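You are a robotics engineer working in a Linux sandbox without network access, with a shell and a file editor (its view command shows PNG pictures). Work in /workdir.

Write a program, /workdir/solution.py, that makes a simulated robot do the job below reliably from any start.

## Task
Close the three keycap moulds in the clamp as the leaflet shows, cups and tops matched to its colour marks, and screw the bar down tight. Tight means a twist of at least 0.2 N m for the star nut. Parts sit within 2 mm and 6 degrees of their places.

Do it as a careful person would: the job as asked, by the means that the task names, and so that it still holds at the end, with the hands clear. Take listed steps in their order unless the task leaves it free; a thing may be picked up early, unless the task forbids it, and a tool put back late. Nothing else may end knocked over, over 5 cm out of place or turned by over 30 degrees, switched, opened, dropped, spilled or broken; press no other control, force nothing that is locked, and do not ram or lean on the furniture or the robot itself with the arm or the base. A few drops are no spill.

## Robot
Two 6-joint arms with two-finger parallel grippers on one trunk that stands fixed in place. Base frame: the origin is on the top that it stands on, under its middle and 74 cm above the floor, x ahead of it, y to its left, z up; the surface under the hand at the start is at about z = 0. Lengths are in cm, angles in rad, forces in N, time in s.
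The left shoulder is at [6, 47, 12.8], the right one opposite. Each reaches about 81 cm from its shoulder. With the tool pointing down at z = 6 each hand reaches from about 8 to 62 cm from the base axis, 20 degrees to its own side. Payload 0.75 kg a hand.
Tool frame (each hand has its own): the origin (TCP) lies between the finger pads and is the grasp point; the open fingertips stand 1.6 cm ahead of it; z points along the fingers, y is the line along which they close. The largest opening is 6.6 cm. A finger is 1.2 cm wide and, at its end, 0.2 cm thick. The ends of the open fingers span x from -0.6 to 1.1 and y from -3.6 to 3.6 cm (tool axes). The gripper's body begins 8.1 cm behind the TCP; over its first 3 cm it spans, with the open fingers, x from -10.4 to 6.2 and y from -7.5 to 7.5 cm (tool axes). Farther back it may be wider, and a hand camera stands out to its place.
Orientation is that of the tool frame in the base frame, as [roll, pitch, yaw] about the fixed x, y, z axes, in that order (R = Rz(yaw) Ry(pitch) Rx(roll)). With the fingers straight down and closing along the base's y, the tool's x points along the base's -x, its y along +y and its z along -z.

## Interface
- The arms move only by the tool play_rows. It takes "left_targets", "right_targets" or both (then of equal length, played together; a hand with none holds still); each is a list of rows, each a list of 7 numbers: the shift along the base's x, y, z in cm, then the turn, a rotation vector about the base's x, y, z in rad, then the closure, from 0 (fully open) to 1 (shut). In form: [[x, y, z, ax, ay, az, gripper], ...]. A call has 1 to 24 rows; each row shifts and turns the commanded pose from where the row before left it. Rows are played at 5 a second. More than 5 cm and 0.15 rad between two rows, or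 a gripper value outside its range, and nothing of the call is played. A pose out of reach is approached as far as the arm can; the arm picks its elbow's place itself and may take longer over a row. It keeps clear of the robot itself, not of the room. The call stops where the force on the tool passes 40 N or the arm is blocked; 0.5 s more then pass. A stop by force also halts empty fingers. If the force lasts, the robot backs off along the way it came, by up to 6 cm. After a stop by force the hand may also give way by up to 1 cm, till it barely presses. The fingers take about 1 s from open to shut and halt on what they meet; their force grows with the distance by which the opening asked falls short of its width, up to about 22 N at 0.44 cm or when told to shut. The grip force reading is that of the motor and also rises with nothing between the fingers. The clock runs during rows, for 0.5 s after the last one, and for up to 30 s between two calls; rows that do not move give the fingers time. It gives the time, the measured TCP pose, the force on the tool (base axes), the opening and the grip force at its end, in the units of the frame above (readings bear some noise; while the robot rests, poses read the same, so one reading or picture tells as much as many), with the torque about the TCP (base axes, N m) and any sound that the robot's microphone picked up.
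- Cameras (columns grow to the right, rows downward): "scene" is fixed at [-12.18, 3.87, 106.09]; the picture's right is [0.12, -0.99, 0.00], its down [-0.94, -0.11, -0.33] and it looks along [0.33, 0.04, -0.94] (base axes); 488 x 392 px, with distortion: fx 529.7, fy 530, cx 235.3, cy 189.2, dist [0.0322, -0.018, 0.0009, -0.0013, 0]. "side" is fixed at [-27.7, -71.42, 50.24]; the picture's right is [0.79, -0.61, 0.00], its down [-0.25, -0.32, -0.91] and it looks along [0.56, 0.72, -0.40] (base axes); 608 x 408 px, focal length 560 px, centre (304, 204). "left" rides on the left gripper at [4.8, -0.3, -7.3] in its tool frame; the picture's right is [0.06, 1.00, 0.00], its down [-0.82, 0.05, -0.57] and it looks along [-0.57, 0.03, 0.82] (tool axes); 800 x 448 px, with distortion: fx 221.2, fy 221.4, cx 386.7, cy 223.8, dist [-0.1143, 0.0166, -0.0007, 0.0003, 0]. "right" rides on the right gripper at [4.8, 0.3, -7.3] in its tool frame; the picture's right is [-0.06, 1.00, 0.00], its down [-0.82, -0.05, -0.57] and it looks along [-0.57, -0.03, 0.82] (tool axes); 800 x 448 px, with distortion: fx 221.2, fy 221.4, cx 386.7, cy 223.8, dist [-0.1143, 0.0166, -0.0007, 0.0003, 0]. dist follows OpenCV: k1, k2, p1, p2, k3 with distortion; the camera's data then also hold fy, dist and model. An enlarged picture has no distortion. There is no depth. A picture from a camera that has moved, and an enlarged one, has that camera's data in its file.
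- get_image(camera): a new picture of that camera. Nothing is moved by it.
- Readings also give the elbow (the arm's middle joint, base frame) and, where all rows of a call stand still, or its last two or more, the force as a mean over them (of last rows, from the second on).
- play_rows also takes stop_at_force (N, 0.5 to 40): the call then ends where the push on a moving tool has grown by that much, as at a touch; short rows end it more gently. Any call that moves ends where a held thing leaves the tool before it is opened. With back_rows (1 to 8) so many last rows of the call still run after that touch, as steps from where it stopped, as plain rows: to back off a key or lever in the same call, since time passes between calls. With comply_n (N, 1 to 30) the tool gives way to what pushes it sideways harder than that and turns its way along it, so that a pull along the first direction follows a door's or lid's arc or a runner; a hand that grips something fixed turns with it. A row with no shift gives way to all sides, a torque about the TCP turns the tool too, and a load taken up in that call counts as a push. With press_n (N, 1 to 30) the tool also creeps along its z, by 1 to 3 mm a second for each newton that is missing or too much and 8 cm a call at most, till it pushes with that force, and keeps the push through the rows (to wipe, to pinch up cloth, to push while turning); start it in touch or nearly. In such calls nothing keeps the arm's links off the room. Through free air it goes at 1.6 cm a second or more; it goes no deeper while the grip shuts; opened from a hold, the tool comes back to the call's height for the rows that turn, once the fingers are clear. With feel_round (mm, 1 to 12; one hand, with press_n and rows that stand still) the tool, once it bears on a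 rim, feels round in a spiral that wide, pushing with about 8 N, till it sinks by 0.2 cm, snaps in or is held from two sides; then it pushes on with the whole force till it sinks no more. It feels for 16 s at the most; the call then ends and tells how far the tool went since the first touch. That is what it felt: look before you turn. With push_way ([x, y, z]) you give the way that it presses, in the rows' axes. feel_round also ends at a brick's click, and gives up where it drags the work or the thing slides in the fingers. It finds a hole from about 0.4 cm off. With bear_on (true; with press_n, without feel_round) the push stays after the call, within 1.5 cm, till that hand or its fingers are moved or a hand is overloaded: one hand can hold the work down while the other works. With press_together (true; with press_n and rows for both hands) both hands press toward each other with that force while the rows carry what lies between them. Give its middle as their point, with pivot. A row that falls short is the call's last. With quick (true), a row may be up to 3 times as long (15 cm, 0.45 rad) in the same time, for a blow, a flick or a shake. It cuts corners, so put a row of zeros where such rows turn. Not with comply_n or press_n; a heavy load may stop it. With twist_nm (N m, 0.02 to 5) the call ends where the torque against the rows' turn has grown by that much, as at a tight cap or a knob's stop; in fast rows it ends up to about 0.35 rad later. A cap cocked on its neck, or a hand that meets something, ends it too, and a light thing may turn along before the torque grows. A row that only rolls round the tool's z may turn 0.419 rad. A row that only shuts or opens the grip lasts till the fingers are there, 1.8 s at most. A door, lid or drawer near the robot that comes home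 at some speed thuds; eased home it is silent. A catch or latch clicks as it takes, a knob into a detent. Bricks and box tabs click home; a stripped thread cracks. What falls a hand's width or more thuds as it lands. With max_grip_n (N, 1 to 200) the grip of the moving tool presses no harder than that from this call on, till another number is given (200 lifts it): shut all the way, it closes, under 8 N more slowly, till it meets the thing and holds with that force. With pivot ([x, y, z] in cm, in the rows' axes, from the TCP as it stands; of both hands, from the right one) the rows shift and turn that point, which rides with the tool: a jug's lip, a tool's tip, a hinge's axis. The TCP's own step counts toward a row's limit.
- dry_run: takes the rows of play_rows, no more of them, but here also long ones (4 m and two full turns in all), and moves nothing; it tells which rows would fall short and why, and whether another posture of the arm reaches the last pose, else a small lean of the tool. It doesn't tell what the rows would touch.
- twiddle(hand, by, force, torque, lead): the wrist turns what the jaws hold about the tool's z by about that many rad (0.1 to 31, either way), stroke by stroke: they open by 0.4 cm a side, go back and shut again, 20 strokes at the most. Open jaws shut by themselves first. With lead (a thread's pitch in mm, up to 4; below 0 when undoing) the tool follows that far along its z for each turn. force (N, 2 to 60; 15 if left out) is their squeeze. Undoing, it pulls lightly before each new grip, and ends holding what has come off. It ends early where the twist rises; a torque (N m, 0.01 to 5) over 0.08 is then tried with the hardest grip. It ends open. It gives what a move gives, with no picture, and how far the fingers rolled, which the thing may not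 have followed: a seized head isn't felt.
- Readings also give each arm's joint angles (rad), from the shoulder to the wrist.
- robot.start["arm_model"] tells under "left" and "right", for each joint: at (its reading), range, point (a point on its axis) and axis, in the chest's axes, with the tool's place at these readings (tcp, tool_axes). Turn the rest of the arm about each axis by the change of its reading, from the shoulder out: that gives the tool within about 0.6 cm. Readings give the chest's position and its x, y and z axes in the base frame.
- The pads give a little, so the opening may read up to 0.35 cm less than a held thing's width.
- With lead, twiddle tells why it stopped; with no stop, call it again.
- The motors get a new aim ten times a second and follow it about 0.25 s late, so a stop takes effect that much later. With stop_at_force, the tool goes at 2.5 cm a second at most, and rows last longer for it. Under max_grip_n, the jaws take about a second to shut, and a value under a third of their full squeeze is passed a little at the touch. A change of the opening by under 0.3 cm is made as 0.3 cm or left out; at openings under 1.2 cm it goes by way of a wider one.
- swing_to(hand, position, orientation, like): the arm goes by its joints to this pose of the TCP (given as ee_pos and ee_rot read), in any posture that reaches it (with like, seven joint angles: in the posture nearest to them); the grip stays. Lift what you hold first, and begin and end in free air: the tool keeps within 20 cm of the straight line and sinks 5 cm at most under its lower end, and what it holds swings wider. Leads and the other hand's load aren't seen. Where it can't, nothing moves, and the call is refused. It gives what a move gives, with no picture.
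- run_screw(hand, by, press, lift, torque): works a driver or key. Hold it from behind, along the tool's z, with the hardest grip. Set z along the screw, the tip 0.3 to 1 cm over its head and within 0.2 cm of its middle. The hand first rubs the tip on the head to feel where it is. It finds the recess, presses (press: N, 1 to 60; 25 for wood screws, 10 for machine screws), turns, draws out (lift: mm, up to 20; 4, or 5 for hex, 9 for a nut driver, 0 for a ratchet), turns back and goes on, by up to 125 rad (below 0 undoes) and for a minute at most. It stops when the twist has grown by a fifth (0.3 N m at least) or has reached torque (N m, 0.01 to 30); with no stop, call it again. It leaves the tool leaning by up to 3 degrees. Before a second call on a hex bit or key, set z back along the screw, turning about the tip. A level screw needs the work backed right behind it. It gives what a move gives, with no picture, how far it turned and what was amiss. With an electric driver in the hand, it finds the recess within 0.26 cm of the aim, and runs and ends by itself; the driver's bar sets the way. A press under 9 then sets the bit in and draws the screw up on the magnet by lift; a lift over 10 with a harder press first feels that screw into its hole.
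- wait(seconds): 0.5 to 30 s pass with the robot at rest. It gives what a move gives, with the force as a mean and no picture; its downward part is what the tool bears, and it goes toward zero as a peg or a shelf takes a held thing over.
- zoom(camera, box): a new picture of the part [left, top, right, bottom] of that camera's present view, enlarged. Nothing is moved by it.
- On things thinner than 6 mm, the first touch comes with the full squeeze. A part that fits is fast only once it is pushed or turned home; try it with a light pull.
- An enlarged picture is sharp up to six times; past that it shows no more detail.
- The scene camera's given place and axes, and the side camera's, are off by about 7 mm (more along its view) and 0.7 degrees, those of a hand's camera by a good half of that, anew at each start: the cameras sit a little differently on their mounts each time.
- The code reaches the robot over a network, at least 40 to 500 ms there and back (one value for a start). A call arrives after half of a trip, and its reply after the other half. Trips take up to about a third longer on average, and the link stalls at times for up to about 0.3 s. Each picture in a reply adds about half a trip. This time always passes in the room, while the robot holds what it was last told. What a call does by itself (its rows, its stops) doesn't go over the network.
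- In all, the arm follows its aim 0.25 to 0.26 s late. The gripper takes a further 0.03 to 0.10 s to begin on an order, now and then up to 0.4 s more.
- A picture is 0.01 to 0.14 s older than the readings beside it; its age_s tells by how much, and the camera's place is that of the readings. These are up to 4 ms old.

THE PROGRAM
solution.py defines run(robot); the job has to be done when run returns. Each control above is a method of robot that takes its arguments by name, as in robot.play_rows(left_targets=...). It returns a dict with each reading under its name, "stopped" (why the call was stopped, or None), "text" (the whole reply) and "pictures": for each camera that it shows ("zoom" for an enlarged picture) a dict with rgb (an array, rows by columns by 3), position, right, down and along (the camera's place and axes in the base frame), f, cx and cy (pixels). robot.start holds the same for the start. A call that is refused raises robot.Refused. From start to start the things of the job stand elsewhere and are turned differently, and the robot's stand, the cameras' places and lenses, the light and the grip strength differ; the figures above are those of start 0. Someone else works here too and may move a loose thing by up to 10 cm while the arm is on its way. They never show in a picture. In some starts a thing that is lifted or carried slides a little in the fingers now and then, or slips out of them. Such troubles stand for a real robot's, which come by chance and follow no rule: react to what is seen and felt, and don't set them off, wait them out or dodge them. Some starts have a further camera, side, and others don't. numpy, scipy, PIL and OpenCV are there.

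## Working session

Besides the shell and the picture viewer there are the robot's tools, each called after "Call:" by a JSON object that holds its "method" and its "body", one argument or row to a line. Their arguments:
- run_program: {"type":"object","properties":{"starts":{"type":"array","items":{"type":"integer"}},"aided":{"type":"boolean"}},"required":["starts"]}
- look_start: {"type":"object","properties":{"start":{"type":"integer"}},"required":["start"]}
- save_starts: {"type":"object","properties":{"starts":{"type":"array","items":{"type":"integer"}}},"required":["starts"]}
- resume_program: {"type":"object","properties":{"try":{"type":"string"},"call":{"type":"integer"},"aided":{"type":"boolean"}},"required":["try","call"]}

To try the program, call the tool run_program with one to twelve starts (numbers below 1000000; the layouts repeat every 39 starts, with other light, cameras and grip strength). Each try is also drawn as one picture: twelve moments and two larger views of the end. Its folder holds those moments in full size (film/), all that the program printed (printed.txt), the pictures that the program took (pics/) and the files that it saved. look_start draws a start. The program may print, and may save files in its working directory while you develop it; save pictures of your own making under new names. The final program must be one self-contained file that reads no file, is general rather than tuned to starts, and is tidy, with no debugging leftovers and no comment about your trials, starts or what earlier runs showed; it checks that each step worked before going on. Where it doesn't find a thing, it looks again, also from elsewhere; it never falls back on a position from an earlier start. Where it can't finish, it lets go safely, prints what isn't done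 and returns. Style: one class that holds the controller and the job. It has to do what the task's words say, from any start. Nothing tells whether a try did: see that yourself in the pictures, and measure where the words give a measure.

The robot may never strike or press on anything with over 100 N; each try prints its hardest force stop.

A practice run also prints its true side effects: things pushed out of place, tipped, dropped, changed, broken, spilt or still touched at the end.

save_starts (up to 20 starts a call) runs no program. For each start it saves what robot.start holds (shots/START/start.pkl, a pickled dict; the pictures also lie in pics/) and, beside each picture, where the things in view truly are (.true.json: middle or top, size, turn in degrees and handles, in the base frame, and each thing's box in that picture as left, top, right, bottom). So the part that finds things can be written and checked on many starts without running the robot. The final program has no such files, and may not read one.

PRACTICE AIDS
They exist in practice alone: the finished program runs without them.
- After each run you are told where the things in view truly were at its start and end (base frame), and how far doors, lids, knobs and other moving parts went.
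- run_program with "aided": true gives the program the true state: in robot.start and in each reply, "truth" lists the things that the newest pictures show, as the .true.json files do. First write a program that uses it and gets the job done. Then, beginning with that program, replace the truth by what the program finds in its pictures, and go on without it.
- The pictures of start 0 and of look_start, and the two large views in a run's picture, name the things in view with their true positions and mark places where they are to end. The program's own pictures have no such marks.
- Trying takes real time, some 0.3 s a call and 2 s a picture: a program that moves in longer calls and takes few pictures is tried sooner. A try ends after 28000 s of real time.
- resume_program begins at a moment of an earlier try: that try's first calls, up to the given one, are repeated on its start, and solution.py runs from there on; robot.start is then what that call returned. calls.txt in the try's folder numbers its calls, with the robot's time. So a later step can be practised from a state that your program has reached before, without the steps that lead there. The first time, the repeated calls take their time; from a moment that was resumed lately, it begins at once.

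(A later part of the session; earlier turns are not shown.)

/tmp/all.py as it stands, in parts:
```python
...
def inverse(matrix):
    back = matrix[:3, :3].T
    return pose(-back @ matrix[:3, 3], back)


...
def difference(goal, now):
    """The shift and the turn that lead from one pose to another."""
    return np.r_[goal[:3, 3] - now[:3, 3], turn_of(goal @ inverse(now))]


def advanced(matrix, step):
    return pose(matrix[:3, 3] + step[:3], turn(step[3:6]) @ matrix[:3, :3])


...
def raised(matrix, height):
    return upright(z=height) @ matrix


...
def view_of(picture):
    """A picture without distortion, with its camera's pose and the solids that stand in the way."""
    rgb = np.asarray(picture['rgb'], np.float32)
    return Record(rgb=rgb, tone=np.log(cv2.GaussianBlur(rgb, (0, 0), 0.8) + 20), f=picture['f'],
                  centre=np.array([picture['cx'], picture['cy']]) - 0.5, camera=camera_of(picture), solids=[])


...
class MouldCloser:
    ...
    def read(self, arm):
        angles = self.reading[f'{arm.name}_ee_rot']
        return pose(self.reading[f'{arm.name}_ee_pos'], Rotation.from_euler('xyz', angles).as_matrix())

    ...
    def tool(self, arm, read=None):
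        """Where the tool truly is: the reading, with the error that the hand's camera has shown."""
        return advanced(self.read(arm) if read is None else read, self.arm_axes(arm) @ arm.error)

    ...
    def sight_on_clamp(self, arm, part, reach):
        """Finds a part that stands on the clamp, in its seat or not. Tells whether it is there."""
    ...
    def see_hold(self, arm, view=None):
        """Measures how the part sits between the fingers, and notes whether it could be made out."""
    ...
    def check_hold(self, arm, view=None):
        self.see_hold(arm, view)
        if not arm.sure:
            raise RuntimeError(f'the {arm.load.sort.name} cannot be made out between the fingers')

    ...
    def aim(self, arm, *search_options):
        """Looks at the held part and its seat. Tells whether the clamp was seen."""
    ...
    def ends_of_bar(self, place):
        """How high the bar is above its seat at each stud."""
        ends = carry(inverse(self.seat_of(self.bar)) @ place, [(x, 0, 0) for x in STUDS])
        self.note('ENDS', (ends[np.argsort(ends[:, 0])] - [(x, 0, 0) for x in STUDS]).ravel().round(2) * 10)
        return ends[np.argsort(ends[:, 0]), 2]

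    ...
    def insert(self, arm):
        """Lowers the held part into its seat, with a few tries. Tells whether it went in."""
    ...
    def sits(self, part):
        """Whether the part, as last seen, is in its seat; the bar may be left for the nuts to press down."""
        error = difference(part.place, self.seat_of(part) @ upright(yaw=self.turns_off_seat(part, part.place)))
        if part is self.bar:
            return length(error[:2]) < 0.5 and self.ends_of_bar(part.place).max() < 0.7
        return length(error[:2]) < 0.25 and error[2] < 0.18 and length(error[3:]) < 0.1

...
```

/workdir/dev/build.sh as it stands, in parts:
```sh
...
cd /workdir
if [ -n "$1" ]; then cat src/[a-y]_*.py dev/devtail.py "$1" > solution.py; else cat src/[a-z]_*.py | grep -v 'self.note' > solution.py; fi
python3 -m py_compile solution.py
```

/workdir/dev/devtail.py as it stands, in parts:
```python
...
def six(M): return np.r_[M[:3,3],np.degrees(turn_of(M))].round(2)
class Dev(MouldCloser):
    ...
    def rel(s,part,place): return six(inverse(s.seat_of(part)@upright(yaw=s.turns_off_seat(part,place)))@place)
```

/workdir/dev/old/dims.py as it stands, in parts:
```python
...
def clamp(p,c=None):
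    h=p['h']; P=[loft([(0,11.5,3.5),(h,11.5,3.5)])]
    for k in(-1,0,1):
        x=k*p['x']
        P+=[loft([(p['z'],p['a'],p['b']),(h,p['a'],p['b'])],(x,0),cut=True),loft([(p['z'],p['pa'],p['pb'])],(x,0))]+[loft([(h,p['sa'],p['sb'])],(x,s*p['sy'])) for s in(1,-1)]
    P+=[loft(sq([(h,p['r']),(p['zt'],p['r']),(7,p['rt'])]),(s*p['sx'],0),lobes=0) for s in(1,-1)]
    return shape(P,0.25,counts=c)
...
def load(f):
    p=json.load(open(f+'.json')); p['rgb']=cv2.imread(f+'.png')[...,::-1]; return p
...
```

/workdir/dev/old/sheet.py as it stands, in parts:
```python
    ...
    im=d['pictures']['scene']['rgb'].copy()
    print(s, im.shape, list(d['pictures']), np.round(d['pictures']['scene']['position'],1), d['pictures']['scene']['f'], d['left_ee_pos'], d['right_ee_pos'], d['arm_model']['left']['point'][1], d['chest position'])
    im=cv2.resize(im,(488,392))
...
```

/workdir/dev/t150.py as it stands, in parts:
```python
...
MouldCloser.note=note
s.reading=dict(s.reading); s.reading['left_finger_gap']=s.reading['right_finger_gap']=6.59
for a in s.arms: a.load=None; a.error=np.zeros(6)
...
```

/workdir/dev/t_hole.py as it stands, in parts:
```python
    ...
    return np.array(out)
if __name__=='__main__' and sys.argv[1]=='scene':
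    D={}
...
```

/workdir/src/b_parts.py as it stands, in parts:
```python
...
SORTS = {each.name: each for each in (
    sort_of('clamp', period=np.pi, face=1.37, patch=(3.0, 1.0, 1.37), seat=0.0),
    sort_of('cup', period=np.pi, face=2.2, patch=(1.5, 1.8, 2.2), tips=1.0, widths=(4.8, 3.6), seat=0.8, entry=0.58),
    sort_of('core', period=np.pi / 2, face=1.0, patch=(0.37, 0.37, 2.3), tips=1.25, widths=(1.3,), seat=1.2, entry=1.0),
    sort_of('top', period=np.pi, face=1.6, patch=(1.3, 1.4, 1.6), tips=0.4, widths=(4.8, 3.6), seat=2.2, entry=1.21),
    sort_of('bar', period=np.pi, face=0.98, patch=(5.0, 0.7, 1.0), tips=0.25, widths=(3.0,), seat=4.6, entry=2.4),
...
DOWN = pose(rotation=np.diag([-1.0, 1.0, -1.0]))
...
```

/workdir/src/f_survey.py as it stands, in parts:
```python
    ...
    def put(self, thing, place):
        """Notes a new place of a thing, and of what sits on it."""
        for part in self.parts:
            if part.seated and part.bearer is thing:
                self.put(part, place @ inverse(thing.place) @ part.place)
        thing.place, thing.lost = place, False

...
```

```bash
mkdir -p /tmp/w && cd /tmp/w && rm -rf ov log.txt && sed -n 40,75p /workdir/src/b_parts.py && cat > /workdir/dev/replay180.py <<'E'
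import glob,json,sys
src=''.join(open(f).read() for f in sorted(glob.glob('/workdir/src/[a-y]_*.py')))+open('/workdir/dev/devtail.py').read()
import types
mod=types.ModuleType('solution'); sys.modules['solution']=mod
exec(compile(src,'all','exec'),mod.__dict__); globals().update({k:v for k,v in mod.__dict__.items() if not k.startswith('__')})
mod.KEEP=True
import pickletools
class U(pickle.Unpickler):
    def find_class(s,m,n):
        return mod.__dict__[n] if n in ('Record',) and n in mod.__dict__ else super().find_class(m,n)
class Fake:
    n=0; start={}; Refused=Exception
P='/workdir/runs/081_start180/pics/'
def state(ck):
    s=Dev.__new__(Dev); s.__dict__.update(U(open(ck,'rb')).load()); s.robot=Fake()
    for t in [s.clamp,*s.parts]: t.sort=SORTS[t.sort.name]
    s.log=lambda *a: print(*a)
    return s
s=state('/workdir/runs/082_start180/ck_heldbar589.pkl'); arm=s.arms[1]
queue=[]
def pic(n):
    j=json.load(open(f'{P}{n}_zoom.json')); j['rgb']=cv2.imread(f'{P}{n}_zoom.png')[...,::-1]
    v=view_of(j); v.read=v.camera@inverse(arm.given_mount); v.camera=s.tool(arm,v.read)@arm.mount; return v
def at(ns,gap=None):
    queue[:]=ns; r=pic(ns[0]).read; s.reading=dict(s.reading)
    s.reading['right_ee_pos']=r[:3,3]; s.reading['right_ee_rot']=Rotation.from_matrix(r[:3,:3]).as_euler('xyz')
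    if gap: s.reading['right_finger_gap']=gap
    print('---',ns,'tool',six(s.tool(arm)@inverse(DOWN)))
s.look=lambda arm,points=None: pic(queue.pop(0))
if __name__=='__main__':
    at([628,629,630]); s.check_hold(arm)
    at([633,634,635,636,637]); s.aim(arm,2.0,0.04); a=s.clamp.place
    at([642,643,644,645,646]); s.aim(arm,2.0,0.04)
    s.put(s.clamp,advanced(s.clamp.place,difference(a,s.clamp.place)/2))
    for n in (658,664,671,679,684,689):
        at([n,n+1,n+2]); s.check_hold(arm); s.ends_of_bar(s.tool(arm)@arm.hold)
    s.bar.place,arm.load=s.tool(arm)@arm.hold,None
    pickle.dump((s.bar.place,s.clamp.place,arm.error),open('/tmp/w/rel.pkl','wb'))
    for n,reach,gap in ((698,0.5,6.58),(702,2.5,6.58),(708,0.7,4.6)):
        at([n],gap); print(s.sight_on_clamp(arm,s.bar,reach), s.sits(s.bar))
    arm.load=s.bar
    at([717,718,719],2.94); s.see_hold(arm); s.ends_of_bar(s.tool(arm)@arm.hold)
E
time python3 /workdir/dev/replay180.py 2>&1 | sed -E 's/ +/ /g' | cut -c1-220
```

```text
                  loft(squares((0, 0.335), (1.3, 0.335)), lobes=0, cut=True)], 0.15),
}
STUD_ENDS = shape([loft([(4.6, 0.3, 0.3), *stud.levels[1:]], stud.at, lobes=0) for stud in clamp_pieces()[-2:]], 0.25)
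STUD_ENDS.edges = STUD_ENDS.edges[STUD_ENDS.edges[:, 2] > 5]


def sort_of(name, **facts):
    edges = SHAPES[name].edges
    return Record(name=name, form=SHAPES[name], radius=np.hypot(edges[:, 0], edges[:, 1]).max(),
                  height=edges[:, 2].max(), **facts)


# period: the turn after which it looks the same; face: the height of its main face; patch: a spot that shows its
# colour; tips: how high the fingertips take it; widths: across its y and its x; seat: its height on what bears it;
# entry: how far above the seat it first meets that.
SORTS = {each.name: each for each in (
    sort_of('clamp', period=np.pi, face=1.37, patch=(3.0, 1.0, 1.37), seat=0.0),
    sort_of('cup', period=np.pi, face=2.2, patch=(1.5, 1.8, 2.2), tips=1.0, widths=(4.8, 3.6), seat=0.8, entry=0.58),
    sort_of('core', period=np.pi / 2, face=1.0, patch=(0.37, 0.37, 2.3), tips=1.25, widths=(1.3,), seat=1.2, entry=1.0),
    sort_of('top', period=np.pi, face=1.6, patch=(1.3, 1.4, 1.6), tips=0.4, widths=(4.8, 3.6), seat=2.2, entry=1.21),
    sort_of('bar', period=np.pi, face=0.98, patch=(5.0, 0.7, 1.0), tips=0.25, widths=(3.0,), seat=4.6, entry=2.4),
    sort_of('nut', period=np.pi / 3, face=1.3, patch=(0.6, 0.6, 1.3), tips=0.4, widths=(2.8,), seat=6.1, entry=0.9))}


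@lru_cache(maxsize=None)
def stack_of(parts):
    """The shape of the clamp together with the parts on it, each given by its sort's name, its x and its height."""
    *pieces, one_stud, other_stud = clamp_pieces()
    for name, x, z in parts:
        for piece in SHAPES[name].pieces[:1 if name == 'cup' else None]:
            levels = piece.levels[[0, -1]] + (z, 0, 0)
            pieces.append(loft(levels, piece.at + (x, 0), piece.corner, piece.lobes, piece.cut))
    return shape(pieces + [one_stud, other_stud], 0.25)


def on_leaflet(across, up):
--- [628, 629, 630] tool [ 35.94 -27.36 4.7 0.19 -0.04 -31.72]
#122 hold bar [ 39.79 -29.73 2.33 2.45 -1.23 148.38] q=0.82 n=397 [0.08 0.06 0.17 0.24 0.17 0.03] [ 0.2 -0.2 5.5 0. 2.2 0.2]
--- [633, 634, 635, 636, 637] tool [23.9 -1.93 10.81 2.03 -1.47 85.35]
#123 hold bar [ 24.25 2.57 8.31 -2.92 -1.74 -94.49] q=0.80 n=401 [0.06 0.07 0.15 0.09 0.27 0.03] [ 1.1 -0. 3. 0. 3.2 0. ]
#124 sight clamp [26.63 1.35 -0.64 -0.71 0.07 85.81] q=0.75 n=315 [0.39 0.21 0.59 0.29 0.39 0.17] [ 4.808 0.039 -0.013] [0. 0.]
#125 studs clamp [26.65 1.43 -0. -0. 0.02 85.44] q=0.55 n=98 [0.21 0.15 0.19 0.15 0.17 0.06] [-0.01 -0.09 -0. 0.01 0.02 -0.36]
#126 studs clamp [26.65 1.43 -0. -0. 0.02 85.44] q=0.55 n=98 [0.21 0.15 0.19 0.15 0.17 0.06] [-0.01 -0.09 -0. 0.01 0.02 -0.36]
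--- [642, 643, 644, 645, 646] tool [29.07 -3.6 11.05 6.72 -8.27 85.77]
#127 hold bar [ 29.44 1.17 9.13 4.19 3.14 -94. ] q=0.71 n=411 [0.07 0.06 0.17 0.1 0.27 0.04] [ 0.1 0. 0.2 0. -0.2 0.1]
#128 sight clamp [26.59 1.37 0.1 -0.4 0.75 85.1 ] q=0.75 n=364 [0.36 0.2 0.46 0.21 0.33 0.18] [ 5.062 0.057 -0.146] [0. 0.]
#129 studs clamp [26.63 1.54 0.01 0.05 -0.07 85.15] q=0.62 n=101 [0.2 0.17 0.18 0.11 0.17 0.05] [ 0.02 0.02 0.01 -0.01 -0.08 0.05]
#130 studs clamp [26.63 1.54 0.01 0.05 -0.07 85.15] q=0.62 n=101 [0.2 0.17 0.18 0.11 0.17 0.05] [ 0.02 0.02 0.01 -0.01 -0.08 0.05]
--- [658, 659, 660] tool [26.17 -3.28 7.6 6.76 -6.32 85.09]
#131 hold bar [ 26.55 1.47 5.32 -1.53 -0.22 -94.72] q=0.80 n=402 [0.06 0.06 0.16 0.1 0.27 0.03] [ 0.1 -0. 2.6 0. 4.5 -0. ]
ENDS [-0.2 0.9 9.2 -0.2 0.9 5.1]
--- [664, 665, 666] tool [26.18 -3.39 7.25 9.22 -9.16 84.88]
#132 hold bar [ 26.56 1.41 5.05 -0.69 0.42 -94.74] q=0.77 n=400 [0.06 0.09 0.15 0.09 0.27 0.03] [ 1.2 0. 1.9 -0. 2.5 -0. ]
ENDS [-0.8 0.8 4.9 -0.8 0.7 4.1]
--- [671, 672, 673] tool [ 26.25 -3.42 6.63 11.62 -11.88 84.54]
#133 hold bar [ 26.66 1.47 4.54 1.04 1.92 -94.96] q=0.71 n=399 [0.06 0.08 0.17 0.11 0.28 0.03] [ 0.7 -0.1 1.5 0. 1.3 0.1]
ENDS [-0. 0.2 -3.8 -0.1 -0.7 2.6]
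--- [679, 680, 681] tool [ 26.25 -3.4 6.51 12.67 -13.41 84.65]
#134 hold bar [ 26.65 1.43 4.65 0.87 1.36 -94.79] q=0.80 n=394 [0.06 0.08 0.16 0.09 0.27 0.03] [ 0.9 -0. -1.1 0. 2.1 0. ]
ENDS [-0.5 0. -2. -0.5 -0.3 2.9]
--- [684, 685, 686] tool [ 26.29 -3.4 6.27 13.46 -14.73 84.45]
#135 hold bar [ 26.7 1.42 4.49 1.15 1.2 -94.78] q=0.79 n=397 [0.06 0.09 0.14 0.08 0.27 0.03] [ 0.6 0.1 0.1 -0. 1.3 -0.1]
ENDS [-0.5 -0.5 -3.7 -0.6 -0.8 1.5]
--- [689, 690, 691] tool [ 26.3 -3.43 6.24 14.45 -14.88 83.04]
#136 hold bar [ 26.68 1.41 4.53 0.46 1.68 -94.82] q=0.78 n=399 [0.06 0.1 0.13 0.08 0.27 0.03] [ 0.2 1. -0. -0.3 0.9 -1.1]
ENDS [-0.7 -0.3 -3. -0.8 -0.7 1.6]
--- [698] tool [ 26.27 -3.71 8.24 13.74 -12.65 82.05]
#137 sight clamp [26.69 1.53 -0.03 -0.32 -0.31 85.18] q=0.75 n=709 [0.12 0.13 0.24 0.13 0.17 0.08] [ 5.264 0.053 -0.032] [0. 0.]
#138 on clamp bar [ 26.71 1.46 4.59 0.25 0.09 -94.69] q=0.90 n=248 [0.34 0.11 0.42 0.32 2.5 0.09] REL [ 0.07 0.08 -0.01 0.09 0.22 0.12]
ENDS [-0.7 -1. -0.5 -0.7 -0.6 0.3]
True True
--- [702] tool [26.49 -2.96 12.06 0.69 0.4 85.86]
#139 sight clamp [26.49 1.68 0.01 0.01 0.02 85.16] q=0.76 n=758 [0.16 0.23 0.4 0.26 0.29 0.1 ] [ 5.228 0.055 -0.024] [0. 0.]
#140 on clamp bar [ 26.62 1.51 4.71 -0.27 -0.25 -94.81] q=0.92 n=238 [0.5 0.27 0.93 0.73 3.29 0.12] REL [ 0.15 0.14 0.11 0.01 -0.33 0.04]
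ENDS [-1.5 -1.4 1.7 -1.6 -1.3 0.5]
True True
--- [708] tool [26.25 -2.84 8.07 0.33 0.11 84.95]
#141 sight clamp [26.55 1.54 0.03 0.24 0.46 85.27] q=0.72 n=664 [0.14 0.18 0.3 0.2 0.24 0.09] [ 5.166 0.065 -0.036] [0. 0.]
#142 on clamp bar [ 26.69 1.49 4.63 -0.35 0.34 -94.83] q=0.91 n=240 [0.33 0.24 0.56 0.42 2.25 0.1 ] REL [ 0.06 0.08 0.03 -0.44 -0.03 -0.09]
ENDS [-0.6 -0.7 0.3 -0.6 -1. 0.3]
True True
--- [717, 718, 719] tool [26.33 -2.9 8.95 -0.11 1.16 85.45]
#143 hold bar [ 26.67 1.56 6.62 -5.4 -3.78 -94.58] q=0.79 n=388 [0.07 0.07 0.16 0.09 0.26 0.04] [ -4.8 -1.1 -9.2 0.2 -12.6 1.3]
ENDS [ 0.7 -0.7 30.5 -0.4 -0.4 9.8]
real	0m26.821s
user	0m25.641s
sys	0m0.272s
```

```bash
cd /tmp/w && cat > t2.py <<'E'
import sys; sys.path.insert(0,'/workdir/dev')
from replay180 import *
import replay180 as R
mod.KEEP=False
bar,clamp,err=pickle.load(open('/tmp/w/rel.pkl','rb')); arm.load=None
rng=np.random.default_rng(int(sys.argv[1]))
for i in range(10):
    arm.error=err+rng.normal(size=6)*[.05,.05,.05,.004,.004,.004]
    s.put(s.clamp,clamp); s.bar.place=advanced(bar,rng.normal(size=6)*[.1,.1,.15,.025,.01,.01])
    out=[]; s.log=lambda *a: out.append(' '.join(map(str,a)))
    at([698],6.58); r=(s.sight_on_clamp(arm,s.bar,0.5), s.sits(s.bar))
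    print(r); 
    if not all(r): print('\n'.join(out))
E
nproc; for k in 1 2 3 4; do python3 t2.py $k > o$k.txt 2>&1 & done; wait; cat o?.txt | sed -E 's/ +/ /g' | cut -c1-200; sed -n '/^def search/,/^def /p' /workdir/src/d_finding.py /workdir/src/c_pictures.py | head -80
```

```text
2
--- [698] tool [ 26.24 -3.68 8.25 13.36 -12.55 82.2 ]
(True, np.True_)
--- [698] tool [ 26.26 -3.75 8.21 13.86 -12.59 81.96]
(True, np.True_)
--- [698] tool [ 26.3 -3.87 8.23 13.63 -12.63 82.11]
(True, np.True_)
--- [698] tool [ 26.34 -3.77 8.24 13.85 -12.93 81.88]
(True, np.True_)
--- [698] tool [ 26.24 -3.66 8.25 13.46 -12.56 81.96]
(True, np.True_)
--- [698] tool [ 26.26 -3.7 8.19 13.45 -12.71 81.98]
(True, np.True_)
--- [698] tool [ 26.22 -3.73 8.25 13.93 -12.67 81.67]
(True, np.True_)
--- [698] tool [ 26.26 -3.65 8.2 13.71 -12.53 82.15]
(True, np.True_)
--- [698] tool [ 26.27 -3.71 8.16 13.9 -12.75 82.23]
(True, np.True_)
--- [698] tool [ 26.31 -3.63 8.2 13.81 -12.66 82.23]
(True, np.True_)
--- [698] tool [ 26.3 -3.71 8.21 13.04 -12.44 82.4 ]
(True, np.True_)
--- [698] tool [ 26.3 -3.74 8.26 13.64 -12.54 81.91]
(True, np.True_)
--- [698] tool [ 26.22 -3.74 8.34 13.47 -13.23 81.76]
(True, np.True_)
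--- [698] tool [ 26.23 -3.7 8.18 13.67 -12.6 82.47]
(True, np.True_)
--- [698] tool [ 26.18 -3.77 8.29 13.43 -12.72 82.37]
(True, np.True_)
--- [698] tool [ 26.3 -3.68 8.23 13.62 -12.53 81.81]
(True, np.True_)
--- [698] tool [ 26.23 -3.73 8.23 13.59 -12.94 82.49]
(True, np.True_)
--- [698] tool [ 26.26 -3.75 8.19 13.65 -12.38 81.85]
(True, np.True_)
--- [698] tool [ 26.29 -3.74 8.2 13.69 -13.09 82.01]
(True, np.True_)
--- [698] tool [ 26.36 -3.65 8.28 13.42 -12.69 81.63]
(True, np.True_)
--- [698] tool [ 26.43 -3.67 8.26 13.64 -12.81 82.02]
(True, np.True_)
--- [698] tool [ 26.3 -3.74 8.18 13.59 -12.58 82.01]
(True, np.True_)
--- [698] tool [ 26.24 -3.71 8.33 13.73 -12.71 82.28]
(True, np.True_)
--- [698] tool [ 26.17 -3.82 8.19 13.35 -12.73 82.27]
(True, np.True_)
--- [698] tool [ 26.23 -3.68 8.23 13.49 -12.59 82.21]
(True, np.True_)
--- [698] tool [ 26.23 -3.78 8.19 14.07 -13.06 81.8 ]
(True, np.True_)
--- [698] tool [ 26.36 -3.66 8.25 13.36 -12.42 82.08]
(True, np.True_)
--- [698] tool [ 26.31 -3.71 8.2 13.38 -12.43 81.75]
(True, np.True_)
--- [698] tool [ 26.22 -3.68 8.27 13.82 -12.69 82.1 ]
(True, np.True_)
--- [698] tool [ 26.16 -3.64 8.31 14.26 -12.98 81.9 ]
(True, np.True_)
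--- [698] tool [ 26.27 -3.74 8.32 14.04 -12.97 82.01]
(True, np.True_)
--- [698] tool [ 26.26 -3.68 8.16 14.47 -12.86 82.2 ]
(True, np.True_)
--- [698] tool [ 26.39 -3.68 8.24 13.39 -12.59 81.6 ]
(True, np.True_)
--- [698] tool [ 26.34 -3.69 8.2 13.65 -12.48 82.25]
(True, np.True_)
--- [698] tool [ 26.34 -3.63 8.22 13.92 -12.83 81.94]
(True, np.True_)
--- [698] tool [ 26.26 -3.66 8.29 13.79 -12.63 82.11]
(True, np.True_)
--- [698] tool [ 26.16 -3.72 8.22 14.05 -12.74 81.95]
(True, np.True_)
--- [698] tool [ 26.2 -3.73 8.21 13.79 -13.03 81.71]
(True, np.True_)
--- [698] tool [ 26.22 -3.68 8.26 13.73 -12.67 82.02]
(True, np.True_)
--- [698] tool [ 26.18 -3.74 8.24 13.72 -12.49 82.04]
(True, np.True_)
def search(view, form, places, reach, trust, keep=3):
    """The best fit of the shape within reach of any of the poses, of which the first is the likeliest."""
    starts = sweep(view, form, places, reach, keep=keep)
    if reach > 1:
        starts = sweep(view, form, [raised(start, height) for start in starts for height in (0, -0.5, 0.5)], 1, keep=keep)
    found = best_of(fit([view], form, place, 0.2, trust) for place in [places[0], *starts])
    if found.count and form.edges[:, 0].max() > 10:
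        found = best_of([found, fit([view], form, slid(view, form, found.place, reach + 0.6), 0.1, trust)])
    return found
```

```bash
cd /tmp/w && cat > t3.py <<'E'
import sys; sys.path.insert(0,'/workdir/dev')
from replay180 import *
mod.KEEP=False
bar,clamp,err=pickle.load(open('/tmp/w/rel.pkl','rb')); arm.load=None
arm.error=err.copy(); at([689]); hold=inverse(s.tool(arm))@bar
print(json.load(open(P+'698_zoom.json')))
for d in (2,2.5,3,3.5):
    arm.error=err.copy()
    at([698],6.58)
    s.put(s.clamp,clamp); s.bar.place=raised(s.tool(arm),-d)@hold; print(six(s.bar.place))
    r=(s.sight_on_clamp(arm,s.bar,0.5), s.sits(s.bar))
    print(r); 
E
python3 t3.py 2>&1 | sed -E 's/ +/ /g' | cut -c1-600
```

```text
--- [689] tool [ 26.3 -3.43 6.24 14.45 -14.88 83.04]
{'position': [25.55, -10.2, 13.68], 'right': [-0.9912, 0.1293, 0.0298], 'down': [0.1043, 0.6207, 0.777], 'along': [0.082, 0.7733, -0.6287], 'f': 268.7, 'cx': 401.5, 'cy': 337.3, 'age_s': 0.118}
--- [698] tool [ 26.27 -3.71 8.24 13.74 -12.65 82.05]
[ 26.7 1.06 4.37 -1.93 1.14 -95.81]
#122 sight clamp [26.69 1.55 -0.03 -0.29 -0.29 85.19] q=0.74 n=699 [0.12 0.2 0.25 0.14 0.17 0.07] [ 5.265 0.053 -0.032] [0. 0.]
#123 on clamp bar [ 26.69 1.45 4.65 -0.54 0.4 -94.8 ] q=0.88 n=247 [0.31 0.12 0.45 0.32 2.23 0.09] REL [ 0.09 0.06 0.05 -0.59 -0.11 0.01]
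ENDS [-0.9 -0.7 0.7 -0.9 -0.6 0.3]
(True, np.True_)
--- [698] tool [ 26.27 -3.71 8.24 13.74 -12.65 82.05]
[ 26.7 1.06 3.87 -1.93 1.14 -95.81]
#124 sight clamp [26.69 1.54 -0.03 -0.26 -0.26 85.19] q=0.73 n=734 [0.12 0.19 0.24 0.14 0.16 0.07] [ 5.265 0.053 -0.032] [0. 0.]
#125 on clamp bar [ 26.69 1.45 4.65 -0.62 0.49 -94.8 ] q=0.88 n=247 [0.31 0.12 0.45 0.32 2.2 0.09] REL [ 0.09 0.06 0.05 -0.7 -0.11 0.01]
ENDS [-0.9 -0.6 0.7 -0.9 -0.6 0.3]
(True, np.True_)
--- [698] tool [ 26.27 -3.71 8.24 13.74 -12.65 82.05]
[ 26.7 1.06 3.37 -1.93 1.14 -95.81]
#126 sight clamp [26.69 1.54 -0.03 -0.26 -0.27 85.19] q=0.61 n=911 [0.12 0.19 0.24 0.14 0.16 0.07] [ 5.265 0.053 -0.032] [0. 0.]
#127 on clamp bar [ 26.7 1.45 4.65 -0.52 0.37 -94.8 ] q=0.88 n=247 [0.31 0.12 0.45 0.32 2.24 0.09] REL [ 0.09 0.06 0.05 -0.56 -0.11 0.01]
ENDS [-0.9 -0.6 0.7 -0.9 -0.6 0.3]
(True, np.True_)
--- [698] tool [ 26.27 -3.71 8.24 13.74 -12.65 82.05]
[ 26.7 1.06 2.87 -1.93 1.14 -95.81]
#128 sight clamp [26.69 1.55 -0.03 -0.26 -0.27 85.19] q=0.59 n=936 [0.12 0.18 0.24 0.13 0.16 0.07] [ 5.265 0.053 -0.032] [0. 0.]
#129 on clamp bar [ 26.74 1.49 4.62 0.57 -0.96 -94.82] q=0.88 n=246 [0.41 0.11 0.44 0.37 3. 0.09] REL [-0.02 0.1 0.01 0.97 -0.23 -0.11]
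ENDS [ 0.2 -0.8 0.6 0.2 -1.2 -0.3]
(True, np.True_)
```

```bash
cd /workdir && for d in runs/06[0-4]_* runs/076_* runs/080_* runs/082_*; do [ -f $d/log.txt ] || continue; python3 - $d <<'E'
import sys,re
d=sys.argv[1]; out=[]
for l in open(d+'/log.txt'):
    if 'SEATED bar' in l: break
    if 'ENDS' in l:
        v=[float(x) for x in re.findall(r'-?\d+\.?\d*',l.split('ENDS')[1])]; out.append(f'({v[2]:.1f},{v[5]:.1f})')
    if 'on clamp bar' in l: out.append('REL')
    if 'PLAN bar' in l: out.append('P')
print(d[5:],' '.join(out))
E
done | cut -c1-200; grep -c "on clamp" runs/080_*/log.txt
```

```text
060_start104 P (14.4,16.4) (0.2,1.6) REL (0.2,3.4)
060_start107 P (15.1,13.3) (-0.0,1.1) REL (2.1,0.4)
060_start115 P P (25.4,24.7) (15.7,14.0) (1.2,0.7) REL (2.2,0.2)
060_start138 P (24.3,24.2) (15.5,14.8) (-1.5,2.0) (-1.6,1.8) (-1.1,1.2) REL (2.3,-0.3)
060_start77 P (23.5,24.4) (23.4,25.6) (22.9,24.9) (14.5,13.8) (3.3,4.8) (-2.1,-0.5) REL (1.8,-0.1)
060_start78 P (15.4,16.0) (3.3,5.6) (0.1,-1.2) REL (0.3,2.9)
060_start79 P (24.4,10.7) (24.2,9.7) (16.0,15.4) (4.8,5.5) (4.5,-3.1) (-0.7,-1.0) REL (0.6,-0.5)
060_start80 P (15.6,13.8) (-2.1,1.7) REL (0.8,0.4)
060_start81 P (15.7,14.6) (3.0,-3.5) (-0.3,-3.0) REL (-0.2,2.9)
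060_start82 P (14.8,14.4) (0.8,0.8) REL (0.8,0.1)
060_start83 P (15.3,13.8) (-4.4,4.3) (-2.8,1.7) (-0.6,-1.4) REL (1.4,0.0)
060_start84 P (14.0,15.9) (4.1,-3.4) (0.9,-2.8) REL (0.2,2.1)
062_start100 P (22.8,24.5) (22.9,24.3) (21.1,9.9) (23.0,23.7) P (17.4,12.8) (3.8,-2.5) (1.1,-2.6) REL (0.3,3.0)
062_start101 P (14.1,14.1) (0.5,-1.8) REL (0.1,3.0)
062_start102 P (14.5,12.2) (-0.4,-2.2) REL (1.0,-0.1)
062_start103 P (13.4,15.7) (3.3,-2.7) (1.2,-3.3) REL (0.3,2.6)
062_start105 P (13.0,14.8) (4.1,5.5) (0.6,-3.6) REL (0.0,2.7)
062_start106 P (13.3,14.7) (0.7,-2.2) REL (0.9,2.2)
062_start128 P (14.1,14.6) (0.1,0.5) REL (0.3,3.1)
062_start89 P (13.5,15.3) (1.6,-2.1) REL (0.4,2.1)
062_start95 P (13.5,14.3) (5.8,-1.3) (5.8,-2.2) (-2.5,0.9) REL (1.8,0.2)
062_start96 P (24.0,23.5) (24.2,23.0) (13.0,15.0) (3.5,4.1) (-0.3,-2.6) REL (0.7,2.3)
062_start97 P (14.0,15.5) (-1.4,-1.9) REL (0.3,2.2)
062_start98 P P (14.4,14.4) (-0.5,0.5) REL (1.9,0.3)
063_start100 
064_start108 P (22.5,11.5) (13.9,13.8) (4.6,-1.5) (2.1,-2.1) (0.3,-0.2) REL (1.4,1.7)
064_start109 P (14.4,13.4) (-2.9,2.5) (-2.5,1.8) (-1.6,-0.6) REL (1.2,0.1)
064_start110 P (13.1,15.7) (-4.1,0.5) REL (1.7,-0.3)
064_start111 P (13.9,14.4) (-0.8,-1.0) REL (0.0,5.2)
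064_start112 P (13.9,14.1) (4.4,-4.5) (1.8,-4.4) (1.7,-4.8) REL (0.8,-0.1)
064_start113 P (14.0,12.5) (5.2,5.5) (-3.3,1.0) REL (0.2,0.3)
064_start117 P (12.5,13.7) (1.8,0.3) (2.7,-2.2) (1.5,-1.6) REL (0.0,1.3)
064_start118 P (17.9,14.8) (4.4,7.1) (3.8,-1.1) (4.3,-3.4) (4.3,-3.7) (4.5,-1.8) REL (0.4,1.6)
064_start119 P (14.6,12.8) (1.5,1.6) REL (0.8,0.8)
064_start120 P (14.4,15.2) (5.9,-1.8) (-0.9,2.9) (-0.7,2.2) (-1.6,2.8) (1.3,1.5) REL (3.1,-0.2)
064_start121 P (14.2,13.6) (5.5,4.4) (-1.3,1.6) REL (2.3,0.1)
064_start122 P (23.8,23.8) (23.9,24.0) (23.7,23.6) (23.0,23.0) P (24.0,24.1) (14.4,14.6) (3.3,3.7) (-3.0,0.7) REL (0.7,0.4)
076_start136 P (13.1,14.5) (0.3,-0.3) REL (-0.0,1.4)
076_start137 P P P (15.3,14.5) (5.7,5.0) (-0.8,0.0) REL (2.2,0.1)
076_start139 P (17.1,13.3) (5.5,-2.9) (2.4,-2.7) (1.1,-1.2) REL (0.3,2.1)
076_start140 P (12.2,14.5) (3.7,5.3) (-0.2,-1.5) REL (0.1,0.5)
076_start141 P (14.3,12.4) (4.0,3.1) (-4.4,-0.9) REL (2.4,-0.1)
076_start142 P (15.5,12.4) (1.0,0.5) REL (1.7,0.1)
076_start143 P (14.7,15.8) (1.6,-1.2) REL (0.0,2.7)
076_start144 P (23.4,9.0) (23.5,12.3) (14.5,14.6) (3.2,-3.8) (3.3,-4.5) (-0.7,-0.6) REL (-0.0,0.0)
076_start145 P (14.0,15.7) (1.9,-2.8) (1.4,-3.5) REL (0.5,1.0)
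076_start146 P (15.0,14.1) (5.5,-1.2) (-2.2,2.0) (-1.7,0.7) REL (1.3,-0.0)
076_start147 P P (15.9,12.6) (-0.3,-0.6) REL (2.4,-0.1)
076_start148 P (12.8,13.8) (0.5,-2.3) REL (0.2,1.8)
080_start161 P (13.1,16.7) (0.9,1.5) REL (2.5,-0.2)
080_start162 P (14.4,15.0) (4.2,4.3) (-0.4,-2.7) REL (0.7,-0.0)
080_start163 P (24.2,24.7) (13.8,12.8) (3.5,3.5) (-3.3,0.5) REL (-0.9,0.2)
080_start164 P (24.3,23.7) (15.5,14.1) (-0.8,-0.9) REL (1.6,0.1)
080_start167 P (14.2,16.1) (0.3,-1.9) REL (0.1,1.9)
080_start177 P (14.1,16.3) (2.6,-3.3) (2.6,-4.0) (1.0,-3.3) REL (0.4,1.8)
080_start179 P (13.2,15.1) (1.8,1.2) (2.0,-0.5) (1.2,1.1) REL (0.1,1.7)
080_start189 P (24.7,25.7) (11.9,17.0) (4.4,7.6) (0.1,0.8) REL (1.0,5.0)
080_start190 P (14.4,14.7) (4.5,-3.0) (2.9,-3.0) (1.2,-1.7) REL (0.4,2.1)
080_start192 P P (25.3,25.2) (20.9,24.8) (15.6,13.5) (-0.8,0.1) REL (4.1,0.5)
080_start199 P (13.3,13.5) (-2.0,0.3) REL (-0.5,0.4)
080_start228 P (24.1,25.3) (13.9,16.2) (-0.7,-1.5) REL (-0.5,4.2)
082_start180 P (14.4,14.1) (-3.0,0.4) REL (2.1,-0.2)
runs/080_start161/log.txt:12
runs/080_start162/log.txt:12
runs/080_start163/log.txt:12
runs/080_start164/log.txt:12
runs/080_start167/log.txt:12
runs/080_start177/log.txt:12
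runs/080_start179/log.txt:12
runs/080_start189/log.txt:12
runs/080_start190/log.txt:12
runs/080_start192/log.txt:12
runs/080_start199/log.txt:12
runs/080_start228/log.txt:12
```

```bash
cd /workdir && cat src/g_plan.py src/i_nuts.py
```

```text
    # ------------------------------------------------------------ choosing a hand and a grip

    def strain(self, arm, tool, opening, points, hover=6.0):
        """What speaks against this pose of a hand and the way down to it; infinite where it cannot be taken."""
        far = max(stretch(arm.shoulder, raised(tool, height)) for height in (0, hover))
        if far > 59.3 or abs(roll(arm.shoulder, tool)) > ROLL_LIMIT:
            return np.inf
        fingers, body = self.room(arm, tool, finger_solids(opening), points)
        body = min(body, self.room(arm, raised(tool, hover), finger_solids(opening), points)[1])
        if fingers < 0.1 or body < 0.5:
            return np.inf
        missed = sum(length(difference(tool, other) * [1, 1, 1, 10, 10, 10]) < 1.8 for other in arm.missed)
        return (max(far - 55, 0) ** 2 * 0.3 + 3 * max(1.0 - fingers, 0) ** 2 + max(3 - body, 0) ** 2
                + 0.1 * abs(roll(arm.shoulder, tool)) + 4 * missed)

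    def grips(self, arm, part, place, points, any_way=False):
        """The ways in which an arm can take a part that lies at a place, the best first."""
        sort, options = part.sort, []
        turns = np.arange(0, 2 * np.pi - 0.01, sort.period)
        quarters = range(len(sort.widths)) if any_way else [0]
        for angle, quarter, lean in product(turns, quarters, LEANS if any_way else [0]):
            grip = grip_on(sort, quarter, lean)
            grip.tool = upright(yaw=angle) @ grip.tool
            strain, grip.opening = min((self.strain(arm, place @ grip.tool, opening, points) + extra, opening)
                                       for extra, opening in ((0, grip.opening), (0.7, grip.width + 0.8)))
            grip.cost = strain + (15 if part is self.bar and lean < 0 else 5) * abs(lean)
            options.append(grip)
        return sorted((grip for grip in options if grip.cost < np.inf), key=lambda grip: grip.cost)

    def seat_of(self, part):
        return part.bearer.place @ upright(x=part.x, z=part.sort.seat)

    def seating(self, arm, part):
        """The cost and the pose of the better way for an arm to hold a part at its seat."""
        points = self.obstacles([self.clamp, *(other for other in self.parts if other.seated or other is part)])
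        tools = [self.seat_of(part) @ upright(yaw=angle) @ grip_on(part.sort).tool for angle in (0, np.pi)]
        return min(((self.strain(arm, tool, WIDEST, points, part.sort.entry + 2), tool) for tool in tools),
                   key=lambda option: option[0])

    def direct_plan(self, part):
        points, best = self.obstacles([part]), Record(cost=np.inf)
        for arm in self.arms:
            cost, tool = self.seating(arm, part)
            for grip in self.grips(arm, part, part.place, points)[:1] if cost < best.cost else []:
                if cost + grip.cost < best.cost:
                    best = Record(cost=cost + grip.cost, arm=arm, grip=grip, tool=tool, spot=None)
        return best

    def free_spots(self, arm, part, points):
        """Free places on the table that an arm reaches, with their costs, the best first."""
        low, solid, spots = points[points[:, 2] < 8] * [1, 1, 0] + [0, 0, 0.3], part.sort.form.solids[0], []
        for x, y, yaw in product(range(10, 42, 2), range(-30, 31, 2), np.arange(0, part.sort.period - 0.01, np.pi / 6)):
            far, spot = stretch(arm.shoulder, upright(x, y, 6) @ DOWN), upright(x, y, 0, yaw)
            if far < 57.5:
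                near = low[abs(low[:, :2] - (x, y)).max(axis=1) < 17]
                free = distance_to(solid, carry(inverse(spot), near)).min(initial=9)
                if free > 1.2:
                    spots.append((max(3.5 - free, 0) ** 2 + 0.3 * max(far - 55, 0) ** 2
                                  + 0.03 * length(spot[:2, 3] - part.place[:2, 3]), spot))
        return sorted(spots, key=lambda option: option[0])

    def relay_plan(self, part):
        """A way to lay the part where it can be taken to its seat."""
        points, best = self.obstacles([part]), Record(cost=np.inf)
        seats = [self.seating(arm, part)[0] for arm in self.arms]
        taker = self.arms[int(np.argmin(seats))]
        takes = [(arm, self.grips(arm, part, part.place, points, any_way=True)[:6]) for arm in self.arms]
        for cost, spot in self.free_spots(taker, part, points):
            if cost + min((grips[0].cost for _, grips in takes if grips), default=np.inf) >= best.cost - 0.5:
                break
            for (arm, grips), angle in product(takes, np.arange(0, 2 * np.pi - 0.01, part.sort.period)):
                for grip in grips:
                    tool = spot @ upright(yaw=angle) @ grip.tool
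                    if cost + grip.cost < best.cost and stretch(arm.shoulder, tool) < 59:
                        total = cost + grip.cost + self.strain(arm, tool, grip.opening, points, 3)
                        if total < best.cost:
                            total += min((each.cost for each in self.grips(taker, part, spot, points)), default=np.inf)
                        if total < best.cost:
                            best = Record(cost=total, arm=arm, grip=grip, tool=tool, spot=spot)
        best.cost += min(seats)
        return best

    def plan(self, part):
        direct = self.direct_plan(part)
        if direct.cost < 6:
            return direct
        relay = self.relay_plan(part)
        return relay if relay.cost + 3 < direct.cost else direct

    def share_out(self, parts):
        """Gives each of several like parts the seat that it is most easily brought to."""
        places = [part.place for part in parts]

        def total(order):
            for part, place in zip(parts, order):
                part.place = place
            return sum(min(self.direct_plan(part).cost, 20) for part in parts)

        total(min(permutations(places), key=total))

    # ------------------------------------------------------------ screwing the nuts down

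    def on_nut(self, arm, nut, angle):
        """The pose of the tool on a nut, rolled so far out of the plane of its arm."""
        centre = nut.place[:3, 3] + (0, 0, 0.15)
        return upright(*centre, heading(arm.shoulder, centre) + angle) @ grip_on(nut.sort).tool

    def rolled(self, arm):
        return roll(arm.shoulder, self.tool(arm))

    def strokes_for(self, nut):
        """The arm that best turns a nut, and the rolls between which it has room to."""
        points, options = self.obstacles([self.clamp, *self.parts]), []
        rolls = np.linspace(-2.6, 2.6, 27)
        for arm in self.arms:
            strains = [self.strain(arm, self.on_nut(arm, nut, angle), WIDEST, points, 3) for angle in rolls]
            options += [(max(strains[low:high + 1]) + 20 / (rolls[high] - rolls[low]), arm.name, rolls[high], rolls[low])
                        for low, high in combinations(range(len(rolls)), 2) if high - low > 3]
        cost, name, start, end = min(options)
        if cost == np.inf:
            raise LookupError('neither hand has room to turn a nut')
        return self.arms[name == 'right'], start, end

    def spin(self, arm, angle, pace, **options):
        """Rolls the tool about its own axis; a positive angle screws down."""
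        count = int(abs(angle) / pace) + 1
        return self.play(arm, [np.r_[0, 0, 0, arm.axis * angle / count]] * count, **options)

    def sight_nut(self, arm, nut, reach=0.8):
        """Measures where the clamp has got to, and how a nut stands on its stud."""
        view = self.look_at_seat(arm, nut, self.surroundings(nut, reach))
        if not (reach < 1 and self.sight(arm, self.clamp, view, reach, 0.04, NEAR)
                or self.sight(arm, self.clamp, view, 2.5, 0.2)):
            self.clamp.lost = True
            raise RuntimeError('the clamp is not where it was')
        places = turned_copies(nut.sort, nut.place, 1)
        found = search(self.screen(arm, view, nut), nut.sort.form, places, 0.5, ON_STUD)
        self.note('nut', view, nut, found, 'REL', self.rel(nut, found.place))
        if found.quality < 0.55:
            raise RuntimeError('a nut cannot be made out on its stud')
        nut.place = upright(*found.place[:3, 3], yaw_of(found.place))

    def go_to_nut(self, nut):
        """Brings an open hand over a nut. Gives the arm and the rolls between which its strokes go."""
        self.find(self.clamp)
        arm, start, end = self.strokes_for(nut)
        self.checkpoint(f'screw{self.robot.n}'); self.note('SCREW', arm.name, start, None, end)
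        self.make_way(arm)
        self.travel(arm, raised(self.on_nut(arm, nut, start), 3))
        self.command_anew(arm)
        self.set_gap(arm, WIDEST)
        self.sight_nut(arm, nut, 2.0)
        self.steer(arm, raised(self.on_nut(arm, nut, start), 1.3), 0.3, 0.3, 0.02, tries=2)
        self.sight_nut(arm, nut)
        return arm, start, end

    def take_nut(self, arm, nut, off_axis):
        goal = self.on_nut(arm, nut, self.rolled(arm)) @ pose((-off_axis, 0, 0))
        if not self.steer(arm, goal, 0.07, 0.12, 0.012):
            self.steer(arm, goal, 0.14, 0.16, 0.02)
        self.set_gap(arm, 0)
        self.note('shut', self.err(arm, goal), self.gap(arm), None, self.force(arm))
        if not 2.3 < self.gap(arm) < 3.1:
            raise RuntimeError('the fingers have missed a nut')

    def run_down(self, nut):
        """Spins a nut, held on the tool's axis, till it is just above the bar. A cocked nut is turned back."""
        arm, start, end = self.go_to_nut(nut)
        for _ in range(int(45 / (start - end))):
            if nut.place[2, 3] < NUT_DOWN:
                break
            self.take_nut(arm, nut, 0)
            stopped = self.spin(arm, self.rolled(arm) - end, 0.4, twist_nm=0.25)
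            if stopped and nut.place[2, 3] > NUT_DOWN + 0.2:
                self.spin(arm, self.rolled(arm) - start, 0.14)
            self.note('spun', self.rolled(arm), self.gap(arm), None, self.force(arm))
            self.set_gap(arm, 5.5)
            if stopped:
                break
            self.spin(arm, self.rolled(arm) - start, 0.4)
            self.sight_nut(arm, nut)
        self.rise(arm, 4)

    def turn_firmly(self, arm, nut, step):
        """Turns the hand by a step about the stud. Gives how far the nut went on its thread, and the twist."""
        before = yaw_of(nut.place) - yaw_of(self.clamp.place)
        x, y = map(float, nut.place[:2, 3] - self.tool(arm)[:2, 3])
        self.spin(arm, step, 0.14, pivot=[x, y, 0.0])
        twist = self.reading[f'{arm.name}_ft_torque'][2]
        self.sight_nut(arm, nut)
        gain = before - yaw_of(nut.place) + yaw_of(self.clamp.place)
        self.note('firm', step, wrap(gain - step / 2, nut.sort.period) + step / 2, None, self.gap(arm), self.force(arm), self.rolled(arm))
        return wrap(gain - step / 2, nut.sort.period) + step / 2, twist

    def tighten_one(self):
        """Gives the higher of the loose nuts a stroke, held in the middle of the pads, till the fingers slide on it.

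        A nut is driven home with a push on it, and then tried without. It is tight once it has stood fast against
        the whole twist, with neither nut turning since.
        """
        nut = max((nut for nut in self.nuts if not nut.tight), key=lambda nut: (not nut.home, nut.place[2, 3]))
        arm, _, end = self.go_to_nut(nut)
        self.take_nut(arm, nut, PAD_MIDDLE)
        lowest = self.on_nut(arm, nut, 0)[2, 3] - 0.25
        pushed = gained = slipped = twist = withstood = 0.0
        while slipped < 0.26 and self.rolled(arm) > end + 0.2:
            while not nut.home and pushed < 2.5 and self.push_on(arm) < 6 and self.tool(arm)[2, 3] > lowest:
                self.play(arm, [np.r_[0, 0, -0.3, 0, 0, 0]])
                pushed += 0.3
            step = 0.1 if nut.home else 0.16 if twist > 0.22 else 0.36
            gain, twist = self.turn_firmly(arm, nut, step)
            gained, slipped = gained + gain, slipped + step - gain
            withstood = max(withstood, twist) if gain < step / 2 else 0.0
            nut.home &= gained < 0.3
        self.play(arm, [np.r_[0, 0, pushed, 0, 0, 0]])
        self.set_gap(arm, 5.5)
        self.rise(arm, 4)
        if gained > 0.1:
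            nut.home = withstood > 0 and not nut.home
            for each in self.nuts:
                each.tight = False
        else:
            nut.home = nut.tight = withstood > TIGHT + WRIST_FRICTION and nut.place[2, 3] < NUT_DOWN
        self.note('STROKE', nut.x, gained, None, slipped, withstood, nut.place[2, 3], nut.home, nut.tight)
```

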